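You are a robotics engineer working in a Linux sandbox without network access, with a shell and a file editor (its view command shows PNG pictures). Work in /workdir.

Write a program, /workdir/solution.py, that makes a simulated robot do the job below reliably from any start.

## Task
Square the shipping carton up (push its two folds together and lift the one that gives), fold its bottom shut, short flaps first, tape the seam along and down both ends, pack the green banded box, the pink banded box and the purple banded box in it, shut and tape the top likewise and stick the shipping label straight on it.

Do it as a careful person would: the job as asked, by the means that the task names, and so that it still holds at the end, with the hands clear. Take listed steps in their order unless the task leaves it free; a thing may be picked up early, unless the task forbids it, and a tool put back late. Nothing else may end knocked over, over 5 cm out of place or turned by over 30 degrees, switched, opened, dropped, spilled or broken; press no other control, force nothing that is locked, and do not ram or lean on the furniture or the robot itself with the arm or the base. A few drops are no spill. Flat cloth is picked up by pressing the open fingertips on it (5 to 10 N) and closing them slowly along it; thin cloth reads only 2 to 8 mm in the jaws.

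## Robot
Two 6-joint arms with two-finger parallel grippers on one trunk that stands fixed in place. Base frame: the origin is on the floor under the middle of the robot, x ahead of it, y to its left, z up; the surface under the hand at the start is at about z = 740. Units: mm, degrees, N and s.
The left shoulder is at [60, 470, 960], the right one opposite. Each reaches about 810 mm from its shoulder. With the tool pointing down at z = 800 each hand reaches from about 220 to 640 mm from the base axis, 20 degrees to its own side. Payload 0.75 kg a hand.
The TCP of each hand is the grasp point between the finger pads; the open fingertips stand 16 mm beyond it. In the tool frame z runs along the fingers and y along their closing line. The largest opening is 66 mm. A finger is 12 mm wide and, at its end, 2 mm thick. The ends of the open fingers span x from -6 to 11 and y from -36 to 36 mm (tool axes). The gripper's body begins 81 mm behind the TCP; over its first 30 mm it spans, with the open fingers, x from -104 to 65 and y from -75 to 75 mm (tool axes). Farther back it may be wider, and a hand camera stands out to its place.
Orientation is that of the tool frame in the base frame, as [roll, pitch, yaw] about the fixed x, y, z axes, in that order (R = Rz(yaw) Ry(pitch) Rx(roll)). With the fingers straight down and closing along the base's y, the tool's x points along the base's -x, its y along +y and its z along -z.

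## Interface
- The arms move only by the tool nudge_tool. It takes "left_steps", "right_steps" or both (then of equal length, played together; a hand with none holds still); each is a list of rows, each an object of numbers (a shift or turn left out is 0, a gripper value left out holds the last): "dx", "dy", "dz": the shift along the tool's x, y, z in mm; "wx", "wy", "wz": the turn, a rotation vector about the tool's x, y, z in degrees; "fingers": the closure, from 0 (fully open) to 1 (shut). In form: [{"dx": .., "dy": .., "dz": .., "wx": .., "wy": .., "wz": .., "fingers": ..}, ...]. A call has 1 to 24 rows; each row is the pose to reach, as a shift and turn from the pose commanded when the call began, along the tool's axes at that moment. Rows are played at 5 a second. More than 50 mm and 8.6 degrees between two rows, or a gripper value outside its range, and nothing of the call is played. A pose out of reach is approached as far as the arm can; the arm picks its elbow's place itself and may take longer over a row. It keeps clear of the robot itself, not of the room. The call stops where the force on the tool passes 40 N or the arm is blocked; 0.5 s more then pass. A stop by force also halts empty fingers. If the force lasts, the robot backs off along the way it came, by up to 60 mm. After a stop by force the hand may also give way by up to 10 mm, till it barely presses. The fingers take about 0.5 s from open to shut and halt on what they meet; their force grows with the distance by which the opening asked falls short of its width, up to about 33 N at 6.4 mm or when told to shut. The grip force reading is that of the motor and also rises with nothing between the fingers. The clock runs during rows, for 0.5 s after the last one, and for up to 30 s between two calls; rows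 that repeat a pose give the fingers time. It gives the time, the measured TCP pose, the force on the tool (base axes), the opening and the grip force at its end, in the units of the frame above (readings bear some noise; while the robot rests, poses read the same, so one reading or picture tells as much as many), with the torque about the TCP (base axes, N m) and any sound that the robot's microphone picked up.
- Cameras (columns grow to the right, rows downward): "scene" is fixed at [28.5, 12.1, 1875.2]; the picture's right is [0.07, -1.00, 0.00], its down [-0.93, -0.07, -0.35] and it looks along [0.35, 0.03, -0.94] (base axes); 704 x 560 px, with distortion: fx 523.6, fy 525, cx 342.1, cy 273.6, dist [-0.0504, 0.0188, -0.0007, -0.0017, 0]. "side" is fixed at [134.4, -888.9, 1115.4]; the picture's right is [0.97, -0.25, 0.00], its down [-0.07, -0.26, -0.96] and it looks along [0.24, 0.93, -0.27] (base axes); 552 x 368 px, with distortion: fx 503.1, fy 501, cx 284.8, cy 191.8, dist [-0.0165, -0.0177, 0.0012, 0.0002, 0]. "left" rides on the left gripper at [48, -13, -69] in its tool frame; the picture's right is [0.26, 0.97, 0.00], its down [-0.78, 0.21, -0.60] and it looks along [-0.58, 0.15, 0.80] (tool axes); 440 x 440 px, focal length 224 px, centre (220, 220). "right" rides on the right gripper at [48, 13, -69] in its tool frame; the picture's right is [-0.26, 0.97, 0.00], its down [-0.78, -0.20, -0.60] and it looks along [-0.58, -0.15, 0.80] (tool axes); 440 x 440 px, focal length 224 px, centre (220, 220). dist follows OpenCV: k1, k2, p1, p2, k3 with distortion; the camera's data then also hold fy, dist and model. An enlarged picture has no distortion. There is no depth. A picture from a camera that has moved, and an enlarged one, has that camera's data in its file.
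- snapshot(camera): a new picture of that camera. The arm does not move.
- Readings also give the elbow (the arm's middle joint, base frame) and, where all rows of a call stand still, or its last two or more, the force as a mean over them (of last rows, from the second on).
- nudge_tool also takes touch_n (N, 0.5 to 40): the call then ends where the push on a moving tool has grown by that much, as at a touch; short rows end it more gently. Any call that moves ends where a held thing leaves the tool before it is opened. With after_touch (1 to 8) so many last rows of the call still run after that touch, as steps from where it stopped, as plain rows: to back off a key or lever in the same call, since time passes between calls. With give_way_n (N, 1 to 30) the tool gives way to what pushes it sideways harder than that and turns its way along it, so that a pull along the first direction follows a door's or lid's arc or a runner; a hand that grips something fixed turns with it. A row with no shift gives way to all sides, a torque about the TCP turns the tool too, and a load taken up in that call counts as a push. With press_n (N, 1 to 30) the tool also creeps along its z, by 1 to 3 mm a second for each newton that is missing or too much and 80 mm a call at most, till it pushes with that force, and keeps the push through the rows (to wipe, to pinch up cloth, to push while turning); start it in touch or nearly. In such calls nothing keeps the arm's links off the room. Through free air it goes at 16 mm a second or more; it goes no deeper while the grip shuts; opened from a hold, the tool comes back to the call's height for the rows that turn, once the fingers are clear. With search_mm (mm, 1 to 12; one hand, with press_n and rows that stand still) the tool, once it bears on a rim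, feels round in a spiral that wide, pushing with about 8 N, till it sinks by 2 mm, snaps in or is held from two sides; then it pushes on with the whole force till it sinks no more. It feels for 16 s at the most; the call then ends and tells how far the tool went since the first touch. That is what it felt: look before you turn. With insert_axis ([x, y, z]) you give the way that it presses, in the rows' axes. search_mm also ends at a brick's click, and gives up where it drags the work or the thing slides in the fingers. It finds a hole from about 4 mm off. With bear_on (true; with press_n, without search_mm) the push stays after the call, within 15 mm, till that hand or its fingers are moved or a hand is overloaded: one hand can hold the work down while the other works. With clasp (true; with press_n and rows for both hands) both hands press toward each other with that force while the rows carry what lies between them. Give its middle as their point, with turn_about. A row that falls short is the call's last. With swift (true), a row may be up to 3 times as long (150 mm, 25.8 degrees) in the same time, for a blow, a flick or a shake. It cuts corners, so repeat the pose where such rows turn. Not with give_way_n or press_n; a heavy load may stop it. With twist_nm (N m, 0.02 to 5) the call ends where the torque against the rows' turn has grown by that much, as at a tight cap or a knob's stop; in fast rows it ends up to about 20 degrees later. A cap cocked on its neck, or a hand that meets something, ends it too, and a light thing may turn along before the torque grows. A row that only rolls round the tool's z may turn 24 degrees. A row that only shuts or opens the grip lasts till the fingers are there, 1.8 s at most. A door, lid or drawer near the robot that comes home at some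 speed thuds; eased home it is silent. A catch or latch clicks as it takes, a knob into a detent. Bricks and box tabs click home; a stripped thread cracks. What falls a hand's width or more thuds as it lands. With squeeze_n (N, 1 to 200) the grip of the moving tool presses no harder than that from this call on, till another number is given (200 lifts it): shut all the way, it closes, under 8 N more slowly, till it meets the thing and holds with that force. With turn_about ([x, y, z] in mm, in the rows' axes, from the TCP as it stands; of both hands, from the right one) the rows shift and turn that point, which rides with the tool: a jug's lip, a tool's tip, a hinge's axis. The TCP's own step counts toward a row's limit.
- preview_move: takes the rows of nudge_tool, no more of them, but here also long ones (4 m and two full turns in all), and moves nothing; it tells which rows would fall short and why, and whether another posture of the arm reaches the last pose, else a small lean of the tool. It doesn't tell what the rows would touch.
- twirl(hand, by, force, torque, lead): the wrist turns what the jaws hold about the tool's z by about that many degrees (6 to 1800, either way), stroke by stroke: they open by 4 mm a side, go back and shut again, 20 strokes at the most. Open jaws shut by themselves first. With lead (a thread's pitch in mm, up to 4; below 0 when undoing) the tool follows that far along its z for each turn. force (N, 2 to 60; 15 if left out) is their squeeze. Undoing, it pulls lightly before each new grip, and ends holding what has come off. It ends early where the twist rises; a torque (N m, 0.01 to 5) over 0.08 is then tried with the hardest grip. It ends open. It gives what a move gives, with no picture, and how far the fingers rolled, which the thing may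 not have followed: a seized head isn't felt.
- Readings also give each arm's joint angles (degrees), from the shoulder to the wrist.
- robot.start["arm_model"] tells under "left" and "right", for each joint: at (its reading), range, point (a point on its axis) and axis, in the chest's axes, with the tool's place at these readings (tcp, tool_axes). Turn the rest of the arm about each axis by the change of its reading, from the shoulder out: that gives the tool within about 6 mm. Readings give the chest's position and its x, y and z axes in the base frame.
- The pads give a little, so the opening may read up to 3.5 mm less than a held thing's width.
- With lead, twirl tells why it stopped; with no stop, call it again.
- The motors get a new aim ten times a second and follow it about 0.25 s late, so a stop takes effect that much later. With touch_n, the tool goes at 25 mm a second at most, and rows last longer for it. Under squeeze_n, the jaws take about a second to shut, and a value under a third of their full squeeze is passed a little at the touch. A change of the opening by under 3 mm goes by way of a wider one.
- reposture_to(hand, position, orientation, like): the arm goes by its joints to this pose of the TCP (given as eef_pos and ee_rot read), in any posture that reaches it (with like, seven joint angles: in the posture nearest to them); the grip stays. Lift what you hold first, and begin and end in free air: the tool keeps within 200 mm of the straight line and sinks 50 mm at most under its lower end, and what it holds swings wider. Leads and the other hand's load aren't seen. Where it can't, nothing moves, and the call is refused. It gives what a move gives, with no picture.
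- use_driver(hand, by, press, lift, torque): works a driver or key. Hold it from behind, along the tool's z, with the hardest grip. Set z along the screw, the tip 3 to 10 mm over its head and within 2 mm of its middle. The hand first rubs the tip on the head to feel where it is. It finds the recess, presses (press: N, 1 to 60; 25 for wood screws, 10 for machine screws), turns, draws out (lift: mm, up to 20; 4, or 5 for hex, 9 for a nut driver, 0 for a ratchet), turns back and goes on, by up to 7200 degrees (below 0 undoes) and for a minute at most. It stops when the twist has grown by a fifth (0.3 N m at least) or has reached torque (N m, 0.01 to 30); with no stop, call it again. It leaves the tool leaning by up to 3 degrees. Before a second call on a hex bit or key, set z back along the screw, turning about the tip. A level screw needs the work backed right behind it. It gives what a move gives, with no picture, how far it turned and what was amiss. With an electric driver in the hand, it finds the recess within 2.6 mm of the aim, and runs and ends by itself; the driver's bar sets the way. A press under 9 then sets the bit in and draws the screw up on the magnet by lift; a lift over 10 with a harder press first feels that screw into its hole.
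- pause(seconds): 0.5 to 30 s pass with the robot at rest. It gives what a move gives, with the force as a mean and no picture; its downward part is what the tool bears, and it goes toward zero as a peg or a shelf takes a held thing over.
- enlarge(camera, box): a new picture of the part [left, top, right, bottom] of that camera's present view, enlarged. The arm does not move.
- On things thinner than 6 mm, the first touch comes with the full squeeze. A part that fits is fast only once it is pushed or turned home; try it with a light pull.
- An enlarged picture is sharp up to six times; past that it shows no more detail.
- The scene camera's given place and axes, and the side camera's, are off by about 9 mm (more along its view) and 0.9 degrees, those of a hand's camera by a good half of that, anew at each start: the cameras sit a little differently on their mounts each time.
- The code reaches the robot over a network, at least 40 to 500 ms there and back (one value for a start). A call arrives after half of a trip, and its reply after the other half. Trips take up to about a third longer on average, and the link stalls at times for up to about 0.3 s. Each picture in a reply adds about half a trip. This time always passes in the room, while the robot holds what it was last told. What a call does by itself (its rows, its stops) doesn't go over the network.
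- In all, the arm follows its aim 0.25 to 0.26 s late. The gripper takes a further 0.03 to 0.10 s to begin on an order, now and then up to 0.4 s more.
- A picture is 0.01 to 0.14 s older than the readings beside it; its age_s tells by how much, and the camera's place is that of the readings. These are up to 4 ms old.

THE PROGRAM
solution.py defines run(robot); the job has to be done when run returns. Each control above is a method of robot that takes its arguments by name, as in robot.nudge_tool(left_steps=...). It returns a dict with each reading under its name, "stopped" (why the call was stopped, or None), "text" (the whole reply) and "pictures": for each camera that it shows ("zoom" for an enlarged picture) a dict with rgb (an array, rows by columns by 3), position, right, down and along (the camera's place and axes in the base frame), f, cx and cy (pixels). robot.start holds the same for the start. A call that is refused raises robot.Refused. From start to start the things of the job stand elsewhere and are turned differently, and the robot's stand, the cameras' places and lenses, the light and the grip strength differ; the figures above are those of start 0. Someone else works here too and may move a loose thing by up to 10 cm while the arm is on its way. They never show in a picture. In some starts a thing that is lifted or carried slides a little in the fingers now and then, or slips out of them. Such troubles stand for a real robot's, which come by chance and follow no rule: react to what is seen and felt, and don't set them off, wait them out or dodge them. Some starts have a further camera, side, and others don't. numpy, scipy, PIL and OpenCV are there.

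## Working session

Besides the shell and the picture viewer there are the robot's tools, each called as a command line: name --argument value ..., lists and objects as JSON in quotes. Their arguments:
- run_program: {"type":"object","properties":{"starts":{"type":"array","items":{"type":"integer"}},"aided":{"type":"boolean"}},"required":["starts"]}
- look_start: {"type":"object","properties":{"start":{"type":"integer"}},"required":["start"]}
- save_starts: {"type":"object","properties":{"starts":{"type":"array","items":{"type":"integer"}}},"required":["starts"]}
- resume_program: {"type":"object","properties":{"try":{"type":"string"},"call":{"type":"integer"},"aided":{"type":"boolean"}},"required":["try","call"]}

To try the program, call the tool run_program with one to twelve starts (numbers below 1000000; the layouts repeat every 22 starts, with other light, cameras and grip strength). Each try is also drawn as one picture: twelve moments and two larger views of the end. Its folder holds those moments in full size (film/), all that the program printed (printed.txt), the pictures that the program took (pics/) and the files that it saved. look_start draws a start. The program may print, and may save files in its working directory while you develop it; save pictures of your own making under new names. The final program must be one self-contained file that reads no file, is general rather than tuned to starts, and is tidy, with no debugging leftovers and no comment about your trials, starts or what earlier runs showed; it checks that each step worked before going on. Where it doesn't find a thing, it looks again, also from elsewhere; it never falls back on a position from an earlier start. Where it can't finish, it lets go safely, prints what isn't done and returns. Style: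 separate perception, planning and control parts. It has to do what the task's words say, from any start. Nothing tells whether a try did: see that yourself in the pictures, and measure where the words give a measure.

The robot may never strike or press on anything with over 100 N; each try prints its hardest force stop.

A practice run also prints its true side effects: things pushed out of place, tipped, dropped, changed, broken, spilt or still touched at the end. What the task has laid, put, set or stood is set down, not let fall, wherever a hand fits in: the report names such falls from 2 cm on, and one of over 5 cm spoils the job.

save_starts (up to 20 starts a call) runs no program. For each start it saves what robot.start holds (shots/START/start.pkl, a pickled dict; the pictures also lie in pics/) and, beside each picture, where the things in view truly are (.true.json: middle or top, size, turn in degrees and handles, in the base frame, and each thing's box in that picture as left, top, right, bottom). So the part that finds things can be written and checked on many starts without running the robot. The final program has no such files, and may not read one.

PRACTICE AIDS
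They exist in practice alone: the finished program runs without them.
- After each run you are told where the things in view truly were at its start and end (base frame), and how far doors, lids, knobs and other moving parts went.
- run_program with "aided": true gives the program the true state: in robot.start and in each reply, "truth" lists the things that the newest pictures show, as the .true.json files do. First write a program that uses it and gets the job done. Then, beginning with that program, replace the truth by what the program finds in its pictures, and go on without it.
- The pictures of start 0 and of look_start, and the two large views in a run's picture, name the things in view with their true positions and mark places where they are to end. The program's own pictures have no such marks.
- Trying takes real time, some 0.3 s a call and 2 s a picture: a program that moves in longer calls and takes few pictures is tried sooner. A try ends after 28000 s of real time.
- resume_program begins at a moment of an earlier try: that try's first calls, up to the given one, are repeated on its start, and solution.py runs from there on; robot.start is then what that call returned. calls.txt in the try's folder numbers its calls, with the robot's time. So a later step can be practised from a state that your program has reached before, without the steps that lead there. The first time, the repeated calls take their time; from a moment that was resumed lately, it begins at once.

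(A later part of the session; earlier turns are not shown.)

```bash
cd /workdir && cat src/f_job.py | sed -n 1,420p
```

```text
# ---------------------------------------------------------------------------
# Control: the steps of the job
# ---------------------------------------------------------------------------
def named(pair):
    return dict(zip(HANDS, pair))


def shifted(pair, left, right):
    return pair[0].shifted(left), pair[1].shifted(right)


class Job:
    """What is known of the table, and the steps. Each step begins by looking, so that it can be tried again."""

    def __init__(self, robot):
        self.motion = Motion(robot)
        self.eyes = Eyes(self.motion)
        self.left, self.right = self.motion.left, self.motion.right
        self.carton, self.place = SLEEVE, None              # the carton's state, and its (x, y, azimuth, shear)
        self.things = {}                                    # the (x, y, azimuth) of what has yet to be handled
        self.squaring_spot, self.aside = None, 0.0
        self.gun_grip, self.face = None, None               # while the gun is held, and while it is at the carton
        self.gun_home, self.taped = None, False             # till the gun is back in its place, and the tape checked
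        self.held_box, self.way_back = None, []             # its colour and the grip on it; the way it has come
        self.holds_label = False

    def steps(self):
        return [("gauging the arms", self.calibrate),
                ("finding the boxes, the tape gun and the label", self.take_stock),
                ("squaring the carton up", self.square),
                ("standing it on end", self.stand),
                ("folding the bottom shut", self.fold_bottom),
                ("taping the bottom", self.seal),
                ("turning the carton over", self.turn_over),
                *[("packing the %s banded box" % colour, partial(self.pack, colour)) for colour in SLOTS],
                ("folding the top shut", self.fold_top),
                ("taping the top", self.seal),
                ("sticking the label on", self.label)]

    def persist(self, step, tries=5):
        """Try a step till it works, letting go after each setback; gives the last setback if it never does."""
        for _ in range(tries):
            try:
                return step()
            except (Trouble, self.motion.robot.Refused) as trouble:
                setback = str(trouble)
                print("Setback:", setback)
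                log('>> SETBACK', setback)
            if not (self.let_go() or self.let_go()):
                break
        return setback

    def let_go(self):
        """Put back what is held and take the hands out of the way, as far as that can be done; tells if they are free."""
        for move in (self.leave_seam, self.put_gun_back, self.put_box_back, self.back_off, self.rest):
            try:
                move()
            except (Trouble, self.motion.robot.Refused) as trouble:
                print("While letting go:", trouble)
        return self.gun_grip is None and self.held_box is None

    def back_off(self):
        ways = {}
        for hand, arm in self.motion.arms.items():
            back = arm.pose.shifted(arm.pose.R @ Z * -25 * (arm.tip[2] > 840))
            ways[hand] = [arm.pose, back, eased(hand, back.shifted(Z * np.clip(1070 - arm.tip[2], 0, 200)))]
        self.face, self.way_back = None, []
        self.motion.move(**ways, step=15, free=False)

    def rest(self):
        self.motion.travel(**REST)

    # -- Looking
    def calibrate(self):
        """Look at the flat carton from many sides to learn how the arms and cameras differ from their stated build."""
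        motion, eyes = self.motion, self.eyes
        motion.travel(0, **REST)
        seen = locate_flat(eyes.scene((400, 40, TABLE), 420), (410, 40, 90), 190, 60)
        if not seen.sure(0.3):
            motion.travel(**TUCKED)
            seen = locate_flat(eyes.scene((400, 40, TABLE), 520), (410, 40, 90), 280, 88)
            self.rest()
        if not seen.sure(0.3):
            raise Trouble("the flat carton is not to be seen")
        middle, shots = vec(*seen.numbers[:2], TABLE + 30), []
        for hand in HANDS:
            for *angles, distance in CALIBRATION_VIEWS[hand]:
                pose = looking_at(middle, aim(*angles), eyes.mounts[hand], distance)
                if motion.arms[hand].margin(pose) > 5:
                    motion.travel(**{hand: pose})
                    shots.append(HandShot(hand, eyes.hand(hand), motion.arms[hand].angles, eyes.mounts[hand]))
            motion.travel(**{hand: REST[hand]})
        scene = eyes.scene(middle, 280)
        again = locate_flat(scene, seen.numbers, 126, 32)
        if apart(again.numbers, seen.numbers) > 8:
            raise Trouble("the carton moved while it was looked at")
        flat, scene_error, errors, fitting = calibrate(scene, shots, again.numbers[:3])
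        log('>> cal', flat, '%.2f'%fitting, len(shots))
        if fitting < 0.75:
            raise Trouble("the cameras do not agree")
        self.place, eyes.scene_error = np.r_[flat, FLAT_SHEAR], scene_error
        for hand, (base, offset, mount) in errors.items():
            motion.arms[hand].correct(base, offset)
            eyes.mounts[hand] = nudged(eyes.mounts[hand], mount)

    def take_stock(self):
        self.survey(STRETCHES)
        self.squaring_spot, self.aside = squaring_place(obstacles(self.things))
        log('>> target', self.squaring_spot)

    def survey(self, names):
        """Find these things with the scene camera, or else with the nearer hand's camera from above."""
        def spot(name, view):
            seen = locate_thing(view, name, *STRETCHES[name], 48)
            log('>>     spot', name, seen.numbers, '%.2f %.2f' % (seen.in_sight, seen.fitting))
            if seen.sure():
                self.things[name] = seen.numbers
            return seen.sure()

        def middle(name):
            return vec(*STRETCHES[name][0][:2], 800)
        self.motion.travel(0, **TUCKED)
        views = {side: self.eyes.scene((470, side * 390, 790), 320) for side in {np.sign(middle(name)[1]) for name in names}}
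        missing = [name for name in names if not spot(name, views[np.sign(middle(name)[1])])]
        self.rest()
        for name in missing:
            hand = "left" if name in SLOTS else "right"
            for azimuth in (-30, 0, -60):
                viewpoint = looking_at(middle(name), aim(SIDE[hand] * azimuth, 50), self.eyes.mounts[hand], 330)
                self.motion.travel(**{hand: viewpoint})
                if spot(name, self.eyes.hand(hand)):
                    break
            else:
                raise Trouble("the %s is not to be seen" % TITLES[name])
            self.rest()

    def home_in(self, hand, name, viewpoint):
        """Measure a thing's place with a hand's camera, and follow it if it is not where it was seen before."""
        for _ in range(4):
            before = self.things[name]
            self.motion.travel(**{hand: viewpoint(before)})
            seen = locate_thing(self.eyes.hand(hand), name, before, 42, 12)
            log('>>     homed', before, seen.numbers, '%.2f %.2f' % (seen.in_sight, seen.fitting))
            if seen.sure(0.3, 0.6):
                self.things[name] = seen.numbers
                if apart(seen.numbers, before) < 20:
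                    return seen.numbers
            else:
                self.rest()
                self.survey([name])
        raise Trouble("the %s is not to be made out" % TITLES[name])

    def sight_carton(self, shift, turn, view=None):
        view = view or self.eyes.scene(self.carton.pose(self.place).p, 260 + shift)
        seen = locate_carton(view, self.carton, self.place, shift, turn)
        log('>>     seen', seen.numbers, '%.2f %.2f' % (seen.in_sight, seen.fitting))
        return seen

    def find_carton(self):
        """Measure the carton's place, near where it was left or farther off, else from a hand; gives its frame."""
        def sightings():
            yield self.sight_carton(21, 8)
            yield self.sight_carton(126, 32)
            for hand, arm in self.motion.arms.items():
                if not arm.load and arm.goal.gap(REST[hand])[0] < 10:
                    yield self.sight_carton(126, 32, self.eyes.hand(hand))
        for seen in sightings():
            if seen.sure(0.3):
                self.place = seen.numbers
                return self.carton.pose(self.place)
        raise Trouble("the carton is not to be seen as it should be")

    def check_carton(self):
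        """With the hands near it, make sure that the carton has not moved, unless they hide it; gives its frame."""
        seen = confirm_carton(self.eyes.scene(self.carton.pose(self.place).p, 281), self.carton, self.place)
        log('>>     check', seen.numbers, '%.2f %.2f' % (seen.in_sight, seen.fitting))
        if seen.in_sight > 0.3:
            if seen.fitting < 0.45 or apart(seen.numbers, self.place) > 18:
                raise Trouble("the carton has moved")
            if seen.sure(0.5, 0.7):
                self.place = seen.numbers
        return self.carton.pose(self.place)

    def close_on(self, approach):
        """Take both hands along approach(frame of the carton), a list of pairs; gives the frame."""
        self.motion.travel(**named(approach(self.carton.pose(self.place))[0]))
        pose = self.check_carton()
        self.motion.together(approach(pose)[1:])
        self.motion.settle(HANDS, 2)
        return pose

    # -- Moving the carton
    def bring(self, target, within=22):
        """Find the carton and, if it is not there, take it to an (x, y, azimuth); gives its frame."""
        floppy = self.carton is not SLEEVE and self.carton.upper == self.carton.lower == OPEN
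        move = self.drag if self.carton is SLEEVE else self.shift_sleeve if floppy else self.carry

        def off():
            return max(apart(self.place, target), floppy * 4 * abs(self.place[3] - 90))
        for _ in range(3):
            pose = self.find_carton()
            if off() < within:
                return pose
            move(target)
        pose = self.find_carton()
        if off() > within + 6:
            raise Trouble("the carton cannot be brought into place")
        return pose

    def drag(self, target):
        """Slide the flat carton. The touch on it shows the fingertips' true height, which pictures tell least well."""
        motion = self.motion
        self.close_on(lambda _: [on_flat(self.place, lift=130), on_flat(self.place, lift=12)])
        motion.bear(2, left=on_flat(self.place, 11)[0])                     # it rocks if its right part is pressed first
        for hand, shift in motion.bear(left=on_flat(self.place, 11)[0], right=on_flat(self.place, 7)[1]).items():
            arm = motion.arms[hand]
            log('>> met', hand, shift[2])
            arm.correct(arm.base.shifted(-shift), arm.offset)
            self.eyes.mounts[hand] = self.eyes.mounts[hand].shifted(shift @ arm.pose.R)
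        motion.together(dragging(self.place, target, obstacles(self.things), 6), step=10, free=False)
        self.place = np.r_[target, FLAT_SHEAR]
        motion.together([on_flat(target, 6), on_flat(target, lift=8)], step=4, free=False)
        motion.together([on_flat(target, lift=130)])

    def shift_sleeve(self, target):
        """Take the standing sleeve by its flaps to an (x, y, azimuth), and set it square there."""
        motion, carton = self.motion, self.carton
        self.close_on(lambda _: [round_flaps(carton, self.place, 46, lift) for lift in (60, 0)])
        start, self.place = self.place, np.r_[target, 90]
        motion.together([round_flaps(carton, start, 0)] * 5, free=False)
        log('>> flaps', self.left.width, self.right.width)
        beyond = self.place + (0, 0, 0, 0.3 * (90 - start[3]))              # its folds spring back a little
        motion.together([round_flaps(carton, place, 0, 5) for place in np.linspace(start, beyond, 6)],
                        step=10, turn=3, free=False)
        motion.wait(3)
        motion.together([round_flaps(carton, self.place, 0, -1)] * 3 + [round_flaps(carton, self.place, 46)] * 4,
                        step=5, turn=3, free=False)
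        motion.together([round_flaps(carton, self.place, 46, 70)], step=15)
        self.rest()

    def carry(self, target):
        """Take the standing carton between the fingertips to an (x, y, azimuth); with goods in, it is only eased along."""
        motion = self.motion
        force, lift, creep = (6, 10, 0.02) if all(colour in self.things for colour in SLOTS) else (9, 4, 0.09)
        pose = self.close_on(lambda pose: [carrying(pose, out=38, lift=55), carrying(pose, out=22)])
        beyond = creep * (target[2] - self.place[2])        # it turns a little less than the hands do
        self.place = np.r_[target, self.place[3]]
        end = self.carton.pose(self.place) @ Pose(R=rot_z(beyond))
        motion.together([carrying(pose), carrying(pose, force)], step=5, free=False)
        motion.together([carrying(pose.toward(end, t), force, lift=lift) for t in np.linspace(0, 1, 5)],
                        step=10, turn=4, free=False)
        lags = np.zeros((2, 3))
        for _ in range(3):                                  # the soft arms trail where the carton rubs on the table
            errors = ([arm.error for arm in motion.arms.values()] + lags) @ np.outer(end.R[:, 1], end.R[:, 1])
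            if np.abs(errors).max() < 4:
                break
            lags -= errors
            motion.together([shifted(carrying(end, force, lift=lift), *lags)], step=4, free=False)
        motion.together([shifted(carrying(end, force, lift=-3), *lags), carrying(end, lift=-3)], step=4, free=False)
        motion.together([carrying(end, out=25)], step=8, free=False)
        motion.together([carrying(end, out=38, lift=55)])
        self.rest()

    def turn(self, turn, after, target, force):
        """Turn the carton between the hands into another state and set it down at an (x, y, azimuth)."""
        motion = self.motion
        pose = self.close_on(lambda pose: [turn.hands(pose, 0, out=45, lift=110), turn.hands(pose, 0, out=22)])
        self.carton, self.place = after, np.r_[target, 180 - self.place[3]]
        end = after.pose(self.place)
        motion.together([turn.hands(pose, 0), turn.hands(pose, 0, force)], step=5, free=False)
        motion.together(turn.path(pose, end, force), step=10, turn=5, free=False)
        motion.together([turn.hands(end, -1, force, lift=-3), turn.hands(end, -1, lift=-3)], step=4, free=False)
        motion.together([turn.hands(end, -1, out=25)], step=8, free=False)
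        motion.together([turn.hands(end, -1, out=45, lift=130)])
        self.rest()

    def stand(self):
        if self.carton is SLEEVE:
            self.find_carton()
            self.turn(STAND_UP, Carton(OPEN, OPEN), FOLDING_PLACE, 7)
        self.find_carton()

    def turn_over(self):
        if self.carton.upper == SHUT:
            self.bring(TURNING_PLACE)
            self.turn(TURN_OVER, Carton(OPEN, SHUT), TURNED_PLACE, 8)
        self.find_carton()

    # -- Squaring
    def open_sleeve(self):
        """Push the folds together and raise the right one till the walls part."""
        motion, heights, bias = self.motion, Squaring.HEIGHTS, 0.0
        self.drag(self.squaring_spot)
        for _ in range(5):
            self.bring(self.squaring_spot, 13)
            self.close_on(lambda _: [Squaring(self.place, self.aside).at_folds({h: TABLE + z for h in HANDS}, 9)
                                     for z in (140, 25)])
            plan = Squaring(self.place, self.aside)
            met = motion.bear(**named(plan.beside_folds(8)))
            log('>> table', *met.values())
            table = {h: met[h][2] - (BOARDS - TABLE) * (met[h][2] > 3) for h in HANDS}
            wanted = {h: heights[h] + table[h] + bias * (h == "right") for h in HANDS}
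            outcome = self.raise_fold(plan, wanted)
            if outcome == "open":
                return plan
            bias += -1.2 if outcome == "slipped" else 1.2
            motion.together([plan.at_folds(wanted, 0, 1, 12 * (outcome == "slipped"))], step=6, free=False)
            motion.together([plan.at_folds({h: TABLE + z for h in HANDS}, 9) for z in (25, 140)], step=10, free=False)
        raise Trouble("the carton does not open")

    def raise_fold(self, plan, wanted):
        motion, heights = self.motion, dict(wanted)
        for _ in range(3):
            motion.together([shifted(plan.at_folds(heights, 8), Z * 8, Z * 8), plan.at_folds(heights, 8),
                             plan.at_folds(heights, 0, 3)], step=4, free=False)
            errors = {h: motion.arms[h].tip[2] - wanted[h] for h in HANDS}
            log('>> height', wanted, errors)
            if abs(errors["right"]) < 0.8 and abs(errors["left"]) < 1.5:
                break
            heights = {h: heights[h] - errors[h] for h in HANDS}
        for rise, force in ((0, 7), (20, 9), (45, 11), (70, 12), (70, 15), (90, 18), (100, 20)):
            motion.together([plan.at_folds(heights, 0, force, rise)], step=6, turn=3, free=False)
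            span = np.linalg.norm(self.left.tip - self.right.tip)
            log('>> rise', rise, force, 'span %.1f' % span)
            if span < 400 - rise / 3:
                return "slipped"
            if span < 405 and rise >= 45:
                return "open"
        return "stiff"

    def square(self):
        """Open the sleeve and bend it past square for as long as it takes to stay so."""
        motion = self.motion
        self.find_carton()
        if self.place[3] > Squaring.SQUARE:
            return
        if self.place[3] < Squaring.PARTED:
            plan, start, seconds = self.open_sleeve(), 30, 28
        else:
            start, seconds = self.place[3], 14
            self.close_on(lambda _: [shifted(Squaring(self.place, 0).opened(start, 0, 20), Z * z, Z * z) for z in (130, 0)])
            plan = Squaring(self.place, 0)
        opening = ((35, 7), (44, 6), (53, 5), (62, 4), (75, 3), (90, 3))
        motion.together([plan.opened(angle, force) for angle, force in opening if angle > start],
                        step=10, turn=4, free=False)
        for _ in range(4):
            self.place = vec(*plan.end.p[:2], heading(plan.end.R[:, 0]), 86)
            motion.together([plan.opened(angle, 3) for angle in range(90, 141, 10)], step=10, turn=4, free=False)
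            motion.wait(seconds)
            motion.together([plan.opened(angle, 2) for angle in (130, 120, 110, 100)]
                            + [plan.opened(92, 0), plan.opened(92, 0, 20)], step=10, turn=4, free=False)
            self.find_carton()
            seconds = 8
            if not 70 < self.place[3] < 87:
                break
        motion.together([shifted(plan.opened(92, 0, 30), Z * 170, Z * 40)], free=False)
        if self.place[3] <= Squaring.SQUARE:
            raise Trouble("the carton does not stay square")

    # -- Folding
    def fold_bottom(self):
        if self.carton.upper != SPRUNG:
            self.bring(FOLDING_PLACE, 26)
            self.fold_bottom_shorts()
            self.bring(FOLDING_PLACE, 30)
            self.fold_bottom_longs()
        self.find_carton()

    def fold_bottom_shorts(self):
        """Bend the short flaps of the empty carton so far in that they stay level."""
        motion = self.motion
        pose = self.close_on(lambda pose: [on_short_flaps(pose, 0, gap=gap) for gap in (75, 32)])
        motion.together([on_short_flaps(pose, angle, np.interp(angle, (0, 90), (2, 4)))
                         for angle in np.linspace(0, 151, 11)], step=8, free=False)
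        motion.wait(24)
        motion.together([on_short_flaps(pose, angle, 1, reach=34) for angle in (120, 100)]
                        + [on_short_flaps(pose, 70, reach=50), on_short_flaps(pose, 25, gap=30)], step=10, free=False)
        motion.together([on_short_flaps(pose, 10, gap=75)])
        self.carton, self.place[3] = Carton(SHORTS_IN, self.carton.lower), 90
        self.rest()

    def fold_bottom_longs(self):
        def approach(pose):
            pair, along = on_long_flaps(pose, 0, gap=30), pose.R @ X
            return [shifted(pair, along * 150, along * -190), pair]
        pose = self.close_on(approach)
        self.motion.together([on_long_flaps(pose, angle, 4.5) for angle in range(0, 91, 15)], step=8, free=False)
        self.crease_longs(pose, 18)

    def crease_longs(self, pose, seconds):
        """Keep the long flaps down so long that they stay well folded, and let go."""
        motion, along = self.motion, pose.R @ X
        motion.wait(seconds)
        clear = on_long_flaps(pose, 45, gap=30)
        motion.together([on_long_flaps(pose, 80, 1), on_long_flaps(pose, 60, 1), on_long_flaps(pose, 45), clear],
                        step=10, free=False)
        motion.together([shifted(clear, along * 150 + Z * 30, along * -170 + Z * 30)])
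        self.carton = Carton(SPRUNG, self.carton.lower)
        self.rest()

    def fold_top(self):
        if self.carton.upper != SPRUNG:
            self.bring(PACKING_PLACE, 30)
            self.fold_over_goods()
        self.find_carton()

    def fold_over_goods(self):
        """Over the goods the short flaps cannot be overbent, so they are held down till a long flap lies on them."""
        motion = self.motion

        def on_shorts(pose, angle, force=0.0, gap=0.0):
            return on_left_flap(pose, angle, force, gap), on_right_flap(pose, angle, force, gap)
        pose = self.close_on(lambda pose: [shifted(on_shorts(pose, 0, gap=35), Z * 60 + pose.R @ X * 30, Z * 60),
                                           on_shorts(pose, 0, gap=35)])
        along = pose.R @ X
        motion.together([on_shorts(pose, angle, 3) for angle in range(0, 61, 15)]
                        + [on_shorts(pose, *step) for step in ((75, 4), (96, 8), (98, 13))], step=8, free=False)
        for roll, width, side_force in ((48, 66, 0), (62, 54, 5), (68, 44, 5), (70, 34, 4)):
```

```bash
cd /workdir && cat src/f_job.py | sed -n 420,810p
```

```text
        for roll, width, side_force in ((48, 66, 0), (62, 54, 5), (68, 44, 5), (70, 34, 4)):
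            motion.move(left=on_left_flap(pose, 98, 13, 0, roll, width, side_force), step=6, turn=5, free=False)
        near = on_near_flap(pose, 45, gap=25)
        motion.move(right=[on_right_flap(pose, 94, gap=3), on_right_flap(pose, 94, gap=30).shifted(along * -90),
                           pose @ tip_at((-160, 60, 140), aim(0, 62)), near.shifted(along * -70), near], step=20, free=False)
        motion.move(right=on_near_flap(pose, 58, 4), step=6, free=False)
        loose = on_left_flap(pose, 96, 0, 2, 70, 60)
        back = loose.shifted(loose.pose.R @ Z * -45)
        motion.move(left=[on_left_flap(pose, 96, 0, 0, 70, 34), Stop(on_left_flap(pose, 96, 0, 0, 70, 46).pose)],
                    step=8, free=False)
        motion.move(left=[on_left_flap(pose, 96, 0, 0, 70, 48), loose, back, back.shifted(along * 60)], step=8, free=False)
        motion.move(right=[on_near_flap(pose, *step) for step in ((65, 4.5), (75, 4.5), (90, 4.5), (90, 12))],
                    step=8, free=False)
        far = on_far_flap(pose, 0, gap=25)
        motion.move(left=[far.shifted(along * 150), far])
        motion.settle(["left"], 2)
        motion.move(left=[on_far_flap(pose, angle, 4.5) for angle in range(0, 91, 15)], step=8, free=False)
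        self.crease_longs(pose, 10)

    # -- Taping
    def seal(self):
        """Tape the upper end's seam, and put the gun back."""
        if not self.taped:
            self.bring(TAPING_PLACE, 13)
            self.take_gun()
            self.tape()
            self.taped = True
            self.leave_seam()
            self.put_gun_back()
        if gun_astray(self.find_gun(170), self.gun_home):
            self.take_gun()
            self.put_gun_back()
            if gun_astray(self.find_gun(170), self.gun_home):
                raise Trouble("the tape gun is not back in its place")
        self.gun_home, self.taped = None, False
        self.rest()
        self.check_tape()

    def check_tape(self):
        pose = self.find_carton()
        bare = [bare_on_lid(self.eyes.scene(pose.p, 170), pose)]
        self.motion.travel(0, **viewing_ends(pose))
        bare += [bare_on_end(self.eyes.hand(hand), pose, SIDE[hand]) for hand in HANDS]
        self.rest()
        if any(bare):
            raise Trouble("the tape has a gap")

    def find_gun(self, height):
        return self.home_in("right", "gun", lambda place: Stop((gun_frame(place) @ GUN_GRIP).shifted(Z * height), 0.3))

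    def take_gun(self):
        motion, arm = self.motion, self.right
        self.find_gun(170)
        gun = gun_frame(self.find_gun(80))
        if self.gun_home is None:
            self.gun_home = self.things["gun"]
        motion.move(right=(gun @ GUN_GRIP).shifted(Z * 50))
        motion.settle(["right"])
        motion.move(right=gun @ GUN_GRIP, step=10)
        width = motion.grip("right", 1)
        log('>> gun width', width, motion.reply['right_grip_force'])
        if not 16 < width < 28:
            motion.grip("right", 0.2)
            raise Trouble("the tape gun's handle was missed")
        self.gun_grip = Pose(gun.inverse() @ arm.pose.p * (1, 0, 1) + Y * GUN_GRIP.p[1], GUN_GRIP.R)
        gun = arm.pose @ self.gun_grip.inverse()
        pivot, air = raising_gun(gun_frame((*gun.p[:2], heading(gun.R[:, 0]))), self.gun_grip)
        arm.load, arm.load_at = 2.0, np.zeros(3)
        motion.move(right=pivot, step=12, turn=4, free=False)
        arm.load, arm.load_at = GUN_WEIGHT, self.gun_grip.inverse() @ GUN_CENTRE
        motion.move(right=air, step=15, turn=5)

    def put_gun_back(self):
        motion, arm = self.motion, self.right
        if self.gun_grip is None or arm.width < 12:
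            arm.load, self.gun_grip = 0.0, None
            return
        pivot, air = raising_gun(gun_frame(self.gun_home), self.gun_grip, 4)
        motion.move(right=[air, pivot[-1].shifted(Z * 8)], step=15, turn=5)
        motion.settle(["right"], 3)
        arm.load, arm.load_at = 2.0, np.zeros(3)
        motion.move(right=pivot[::-1], step=12, turn=4, free=False)
        arm.load, self.gun_grip, self.things["gun"] = 0.0, None, self.gun_home
        motion.move(right=[pivot[0].shifted(Z * -2)] * 2, free=False)
        motion.grip("right", 0.2)
        motion.move(right=[pivot[0].shifted(Z * 40), pivot[0].shifted(Z * 150)], step=15)

    def roll(self, *stops, step=5):
        self.motion.move(right=list(stops), step=step, turn=4, free=False)
        if self.right.width < 12:
            raise Trouble("the tape gun slipped out of the fingers")

    def check_gun(self):
        """Measure how the gun has turned and slid between the pads, and take that into the grip."""
        gun = self.right.pose @ self.gun_grip.inverse()
        seen = locate_held_gun(self.eyes.scene(gun.p, 190), gun)
        log('>> gun aside', nudged(Pose(), seen.numbers) @ ROLLER - ROLLER, seen.numbers[4], '%.2f %.2f' % (seen.in_sight, seen.fitting))
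        if seen.sure(0.4, 0.5):
            turned = Pose().turned(rot_y(seen.numbers[4]), self.gun_grip.p)
            along, _, aside = nudged(Pose(), seen.numbers) @ ROLLER - turned @ ROLLER
            slide = vec(along * (abs(along) > 8), 0, aside)         # less than that along it is better found by touch
            self.gun_grip = turned.shifted(slide).inverse() @ self.gun_grip

    def hover(self, face, along):
        """Hold the roller just off a face; at the ends the gun is in plain view."""
        self.roll(face.roller(along, 15))
        if face.side:
            self.check_gun()
            face.grip = self.gun_grip
            self.roll(face.roller(along, 15))
        self.motion.settle(["right"], 2.5, 3)

    def lay_tape(self, face, start, end, out=None):
        """Roll along a face till the tape is heard to take, again harder and a little aside if need be.

        Gives how far out the face was met; `out` is given where the roller is on the face already.
        """
        motion, first, self.face = self.motion, len(self.motion.sounds), face
        for again, (force, aside) in enumerate(zip(face.forces, (0, -5, 10))):
            face.aside += aside
            if out is None:
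                self.hover(face, start)
                out = 0.0
            out += motion.bear(2 if face.side else 1, right=face.roller(start, out, force))["right"] @ face.normal
            if face.side > 0:
                self.roll(face.roller(start - 22, out, force), step=3)
            if out < -18 or self.right.error[2] > 20:       # it went past the rim, or is caught on it
                log('>> NOTE missed', face.side, out, self.right.error)
                start, left_at = start + np.copysign(10 if face.side else 5, end - start), start
            else:
                for along in (end,) if face.side > 0 else np.linspace(start, end, 4)[1:]:
                    face.steer(self.right.error)
                    self.roll(face.roller(along, out, force, True), step=3 if face.side else 5)
                left_at, rips = end, motion.sounds[first:].count("rip")
                log('>> tape', face.side, end, 'out %.0f' % out, self.right.error @ face.pose.R, self.right.width, ''.join(s[0] for s in motion.sounds[first:]))
                if rips >= 2 or (rips and again and not face.side):
                    return out
            self.roll(face.roller(left_at, 15))
            out = None
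            if face.side > 0:
                self.check_carton()
        raise Trouble("the tape does not take")

    def hold_down(self, stop):
        """Press the left hand on the lid; gives how much higher than the stop it was met."""
        shift = self.motion.bear(left=stop)["left"]
        self.motion.move(left=stop.shifted(shift - Z * 1.5), free=False)    # after a move upward the push would ebb
        return shift[2]

    def tape(self):
        """Roll the tape up one end, along the seam and down the other end while the left hand holds the flaps down."""
        motion, pose = self.motion, self.find_carton()
        if apart(self.place, TAPING_PLACE) > 22:
            raise Trouble("the carton has moved")

        def gun_at(*where, **aside):
            return rolling(pose, self.gun_grip, *where, **aside)
        motion.move(right=gun_at(-195, 80, -10, y=60), step=15, turn=5)
        self.face = Face(pose, self.gun_grip, -1)
        motion.travel(left=astride_seam(pose, 95))
        pose = self.check_carton()
        motion.settle(["left"], 2)
        motion.move(left=[astride_seam(pose, 32, 3), astride_seam(pose, 3, 8)], step=8, free=False)
        top = self.hold_down(astride_seam(pose, 0, 17))
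        log('>> top', top)
        if top > 15:
            raise Trouble("the flaps do not lie flat")
        first = Face(pose, self.gun_grip, -1)
        motion.move(right=[gun_at(-165, 40, -30), first.roller(13, 15)], step=15, turn=5)
        self.lay_tape(first, 13, 58)
        lid, last = Face(pose, self.gun_grip, 0), Face(pose, self.gun_grip, 1)
        self.roll(first.roller(62, 2), gun_at(-136, 83, -45), step=4)
        motion.move(right=lid.roller(-104, 12), step=4, turn=4)
        motion.settle(["right"], 4, 2)
        log('>> over lid', self.right.error @ pose.R)
        out = motion.bear(1, right=lid.roller(-104, 2, lid.forces[0]))["right"][2] + 2
        out = self.lay_tape(lid, -104, -55, out)
        self.carton = Carton(SHUT, self.carton.lower)
        motion.move(left=[astride_seam(pose, top), astride_seam(pose, 40), beside_seam(pose, 31)], free=False)
        self.hold_down(beside_seam(pose, top, 16))
        for start, end in ((-55, 0), (0, 56), (56, 112)):
            out = self.lay_tape(lid, start, end, out)
        self.roll(lid.roller(116, out + 2), gun_at(126, ON_TOP + out + 4, 45), gun_at(146, ON_TOP + out, 62),
                  last.roller(62, 15))
        self.lay_tape(last, 49, 8)

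    def leave_seam(self):
        """Lift the gun off the carton, which snaps the tape, and then the left hand."""
        motion, face = self.motion, self.face
        if face is None or self.right.width < 12:
            return
        pose, roller, self.face = face.pose, self.right.aim, None
        off = Stop(roller.pose.shifted(face.normal * 24 + Z * 8), at=roller.at)
        x = (pose.inverse() @ (off.pose @ off.at))[0]
        self.roll(off, rolling(pose, self.gun_grip, x, 120, np.interp(x, (-160, 160), (-20, 30))), step=10)
        motion.move(right=rolling(pose, self.gun_grip, min(x, -60), 120, -3))
        motion.move(left=[self.left.pose, self.left.pose.shifted(Z * 70)], free=False)
        motion.travel(left=REST["left"])
        motion.move(right=rolling(pose, self.gun_grip, -195, 120, -10, 40), step=15, turn=5)

    # -- Packing
    def pack(self, colour):
        if colour in self.things:
            self.bring(PACKING_PLACE, 26)
            self.take_box(colour)
            self.lower_box(SLOTS[colour])
            del self.things[colour]
            self.motion.travel(left=REST["left"])
        pose = self.find_carton()
        seen = locate_packed_box(self.eyes.scene(pose.p, 220), pose @ slot_frame(SLOTS[colour], 15))
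        log('>> packed', pose.inverse() @ vec(*seen.numbers[:2], 0), '%.2f %.2f' % (seen.in_sight, seen.fitting))
        if not seen.sure(0.3, 0.5):
            raise Trouble("the %s does not stand in the carton" % TITLES[colour])

    def take_box(self, colour):
        motion, arm = self.motion, self.left
        place = self.home_in("left", colour, lambda place: Stop(over_box(place, 70), 0))
        grasp = box_grasp(box_frame(place))
        motion.move(left=grasp.shifted((Z - grasp.R @ Y * grasp.R[2, 1]) * 35))
        motion.settle(["left"])
        motion.move(left=grasp, step=8)
        motion.settle(["left"], 2, 1)
        width = motion.grip("left", 1)
        log('>> box width', width, motion.reply['left_grip_force'])
        if not 48 < width < 60:
            motion.grip("left", 0)
            raise Trouble("the %s was missed" % TITLES[colour])
        self.held_box, self.way_back = (colour, BOX_GRIP), []
        arm.load, arm.load_at = BOX_WEIGHT, BOX_GRIP.inverse() @ (Z * BOX[2] / 2)
        motion.move(left=[over_box(place, 20), over_box(place, 135)], step=20, free=False)

    def haul(self, *poses, **options):
        """Carry the box along these poses, and note them as the way back."""
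        self.motion.move(left=list(poses), **options)
        self.way_back += poses

    def check_box(self):
        """Measure how the box sits in the fingers now; tells if that is about how it was taken."""
        colour, grip = self.held_box
        seen = locate_held_box(self.eyes.hand("left"), self.left.pose, grip)
        log('>> held', seen.numbers, '%.2f %.2f' % (seen.in_sight, seen.fitting))
        if self.left.width < 45:
            raise Trouble("the %s slipped out of the fingers" % TITLES[colour])
        if seen.sure(0.25, 0.6):
            self.held_box = colour, slid(grip, seen.numbers)
        return seen.sure(0.25, 0.52)

    def lower_box(self, slot):
        """Take the box past the flaps into its slot, looking at it on the way."""
        motion, arm, pose = self.motion, self.left, self.find_carton()
        if apart(self.place, PACKING_PLACE) > 36:
            raise Trouble("the carton has moved")

        def at(*where, **how):
            return in_slot(pose, self.held_box[1], slot, *where, **how)
        self.haul(Pose(OVER_THE_TABLE, at(0).R), at(224, 15, 12, 0), turn=8)
        pose = self.check_carton()
        if not self.check_box():
            raise Trouble("the box sits askew in the fingers")
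        motion.move(left=at(222, 15, 12, 0))
        motion.settle(["left"], 2)
        self.haul(at(190, 15, 12, 0), at(185, 15, -6, 0), at(178, 0, -6, 0), step=8, turn=4, free=False)
        for height, tilt in ((135, 10), (85, 15), (12, 15)):
            self.check_box()
            motion.move(left=at(height, tilt=tilt), step=12, free=False)
            log('>> down', height, arm.error)
            if arm.error[2] > 10:
                raise Trouble("the box catches on the carton")
            self.way_back.append(arm.goal)
        self.check_box()
        self.release_box(at(-3))
        back = arm.goal.shifted(arm.goal.R @ Z * -30)
        motion.move(left=[back, back.shifted(Z * 120)], step=12)

    def release_box(self, pose):
        self.left.load = 0.0
        self.motion.move(left=[pose] * 2, step=5, free=False)
        self.motion.grip("left", 0)
        self.held_box = None

    def put_box_back(self):
        motion, arm = self.motion, self.left
        if self.held_box is None or arm.width < 45:
            arm.load, self.held_box = 0.0, None
            return
        while self.way_back:
            motion.move(left=self.way_back[-1], step=12, turn=5, free=False)
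            self.way_back.pop()
        place = self.things[self.held_box[0]]
        motion.move(left=over_box(place, 135), step=12, turn=5)
        self.check_box()
        grasp = box_grasp(box_frame(place)) @ BOX_GRIP.inverse() @ self.held_box[1]
        motion.move(left=grasp.shifted(Z * 15), step=15)
        self.release_box(grasp.shifted(Z * -3))
        motion.move(left=over_box(place, 70), step=12)

    # -- Labelling
    def label(self):
        if "label" in self.things:
            if not self.holds_label:
                self.bring(TAPING_PLACE, 35)
                self.take_label()
            self.stick_label()
        spot = self.find_carton() @ LABEL_PLACE
        wanted = vec(*spot.p[:2], heading(spot.R[:, 0]))
        seen = locate(self.eyes.scene(spot.p, 150), standing_on(spot.p[2], LABEL_FACE), wanted, (20, 20, 10), 42, 24, BLUE)
        log('>> label', spot.inverse() @ vec(*seen.numbers[:2], spot.p[2]), seen.numbers[2] - wanted[2], '%.2f %.2f' % (seen.in_sight, seen.fitting))
        if not seen.sure(fitting=0.45):                     # glare on the tape hides part of its edge
            raise Trouble("the label is not on the carton")
        if abs(seen.numbers[2] - wanted[2]) > 5:
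            raise Trouble("the label sits askew")

    def take_label(self):
        motion, above = self.motion, tip_at((-20, 0, 90), aim(0, 70, 90))
        label = label_frame(self.home_in("right", "label", lambda place: Stop(label_frame(place) @ above, 0.45)))
        pinch = pinching(label, PINCH, 0, 34, 36).pose
        before = pinch.shifted(label.R @ vec(-26, 0, 9))
        motion.travel(right=before.shifted(label.R @ vec(20, 0, 70)))
        motion.move(right=before)
        motion.settle(["right"])
        motion.move(right=pinch, step=8)
        motion.settle(["right"])
        motion.grip("right", 1)
        motion.move(right=[pinch.shifted(Z * 35), pinch.shifted(vec(-20, 0, 100))], step=6, free=False)
        self.holds_label = True
        motion.travel(right=tip_at((450, -380, 1010), aim(14, 65, 90)))

    def check_label(self):
        """Measure how the label sits in the fingers, unless the arm hides it."""
        frame = self.right.pose @ pinching(Pose(), PINCH, 0, 0, 0).pose.inverse()
        seen = locate_held_label(self.eyes.scene(frame.p, 130), frame)
        log('>> label held', seen.numbers, '%.2f %.2f' % (seen.in_sight, seen.fitting))
        if seen.sure(0.4):
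            return seen.numbers[:3]
        if seen.in_sight > 0.6:
            self.holds_label = False
            raise Trouble("the label is not in the fingers")
        return np.zeros(3)

    def stick_label(self):
        """Lay the label's free end down first, dab it, let go and dab the rest."""
        motion, slide = self.motion, np.zeros(3)

        def dab(x):
            motion.move(left=dabbing(spot, x, 12), step=10, free=False)
            motion.bear(left=dabbing(spot, x, 0, 6))

        def lift(x):
            motion.move(left=[dabbing(spot, x, 0), dabbing(spot, x, 12)], step=8, free=False)
        motion.move(right=tip_at((450, -250, 1000), aim(80, 55, 90)), turn=8)
        for height in (110, 85):
            spot = self.find_carton() @ LABEL_PLACE
            motion.move(right=pinching(spot, -9, height, 32, 0, slide), turn=8)
            slide = self.check_label()
        motion.move(right=pinching(spot, -9, 82, 32, 0, slide))
        motion.settle(["right"])
        laying = ((-8, 58, 32), (-19, 42, 30), (-31, 22, 27), (-36, 8, 25))
        motion.move(right=[pinching(spot, *stop, 0, slide) for stop in laying], step=5, free=False)
        motion.travel(left=dabbing(spot, 44, 50))
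        dab(44)
        lift(44)
        dab(11)
        del self.things["label"]
        motion.move(right=[pinching(spot, -36, 12, 25, 8, slide), pinching(spot, -36, 16, 25, 16, slide)],
                    step=3, free=False)
        motion.move(right=pinching(spot, -89, 16, 25, 16, slide), step=4, free=False)
        motion.move(right=pinching(spot, -89, 30, 35, 16, slide).shifted(vec(0, -90, 70)))
        lift(11)
        for x in (-16, -44):
            dab(x)
            lift(x)
        motion.move(left=dabbing(spot, -44, 70))
        self.rest()


def run(robot):
    job = Job(robot)
    steps = job.steps()
    for index, (words, step) in enumerate(steps):
        setback = job.persist(step)
        if setback:
            print("Stopped while %s: %s." % (words, setback))
            print("Not done: %s." % "; ".join(words for words, _ in steps[index:]))
            return
    print("The carton is packed, taped and labelled.")
```

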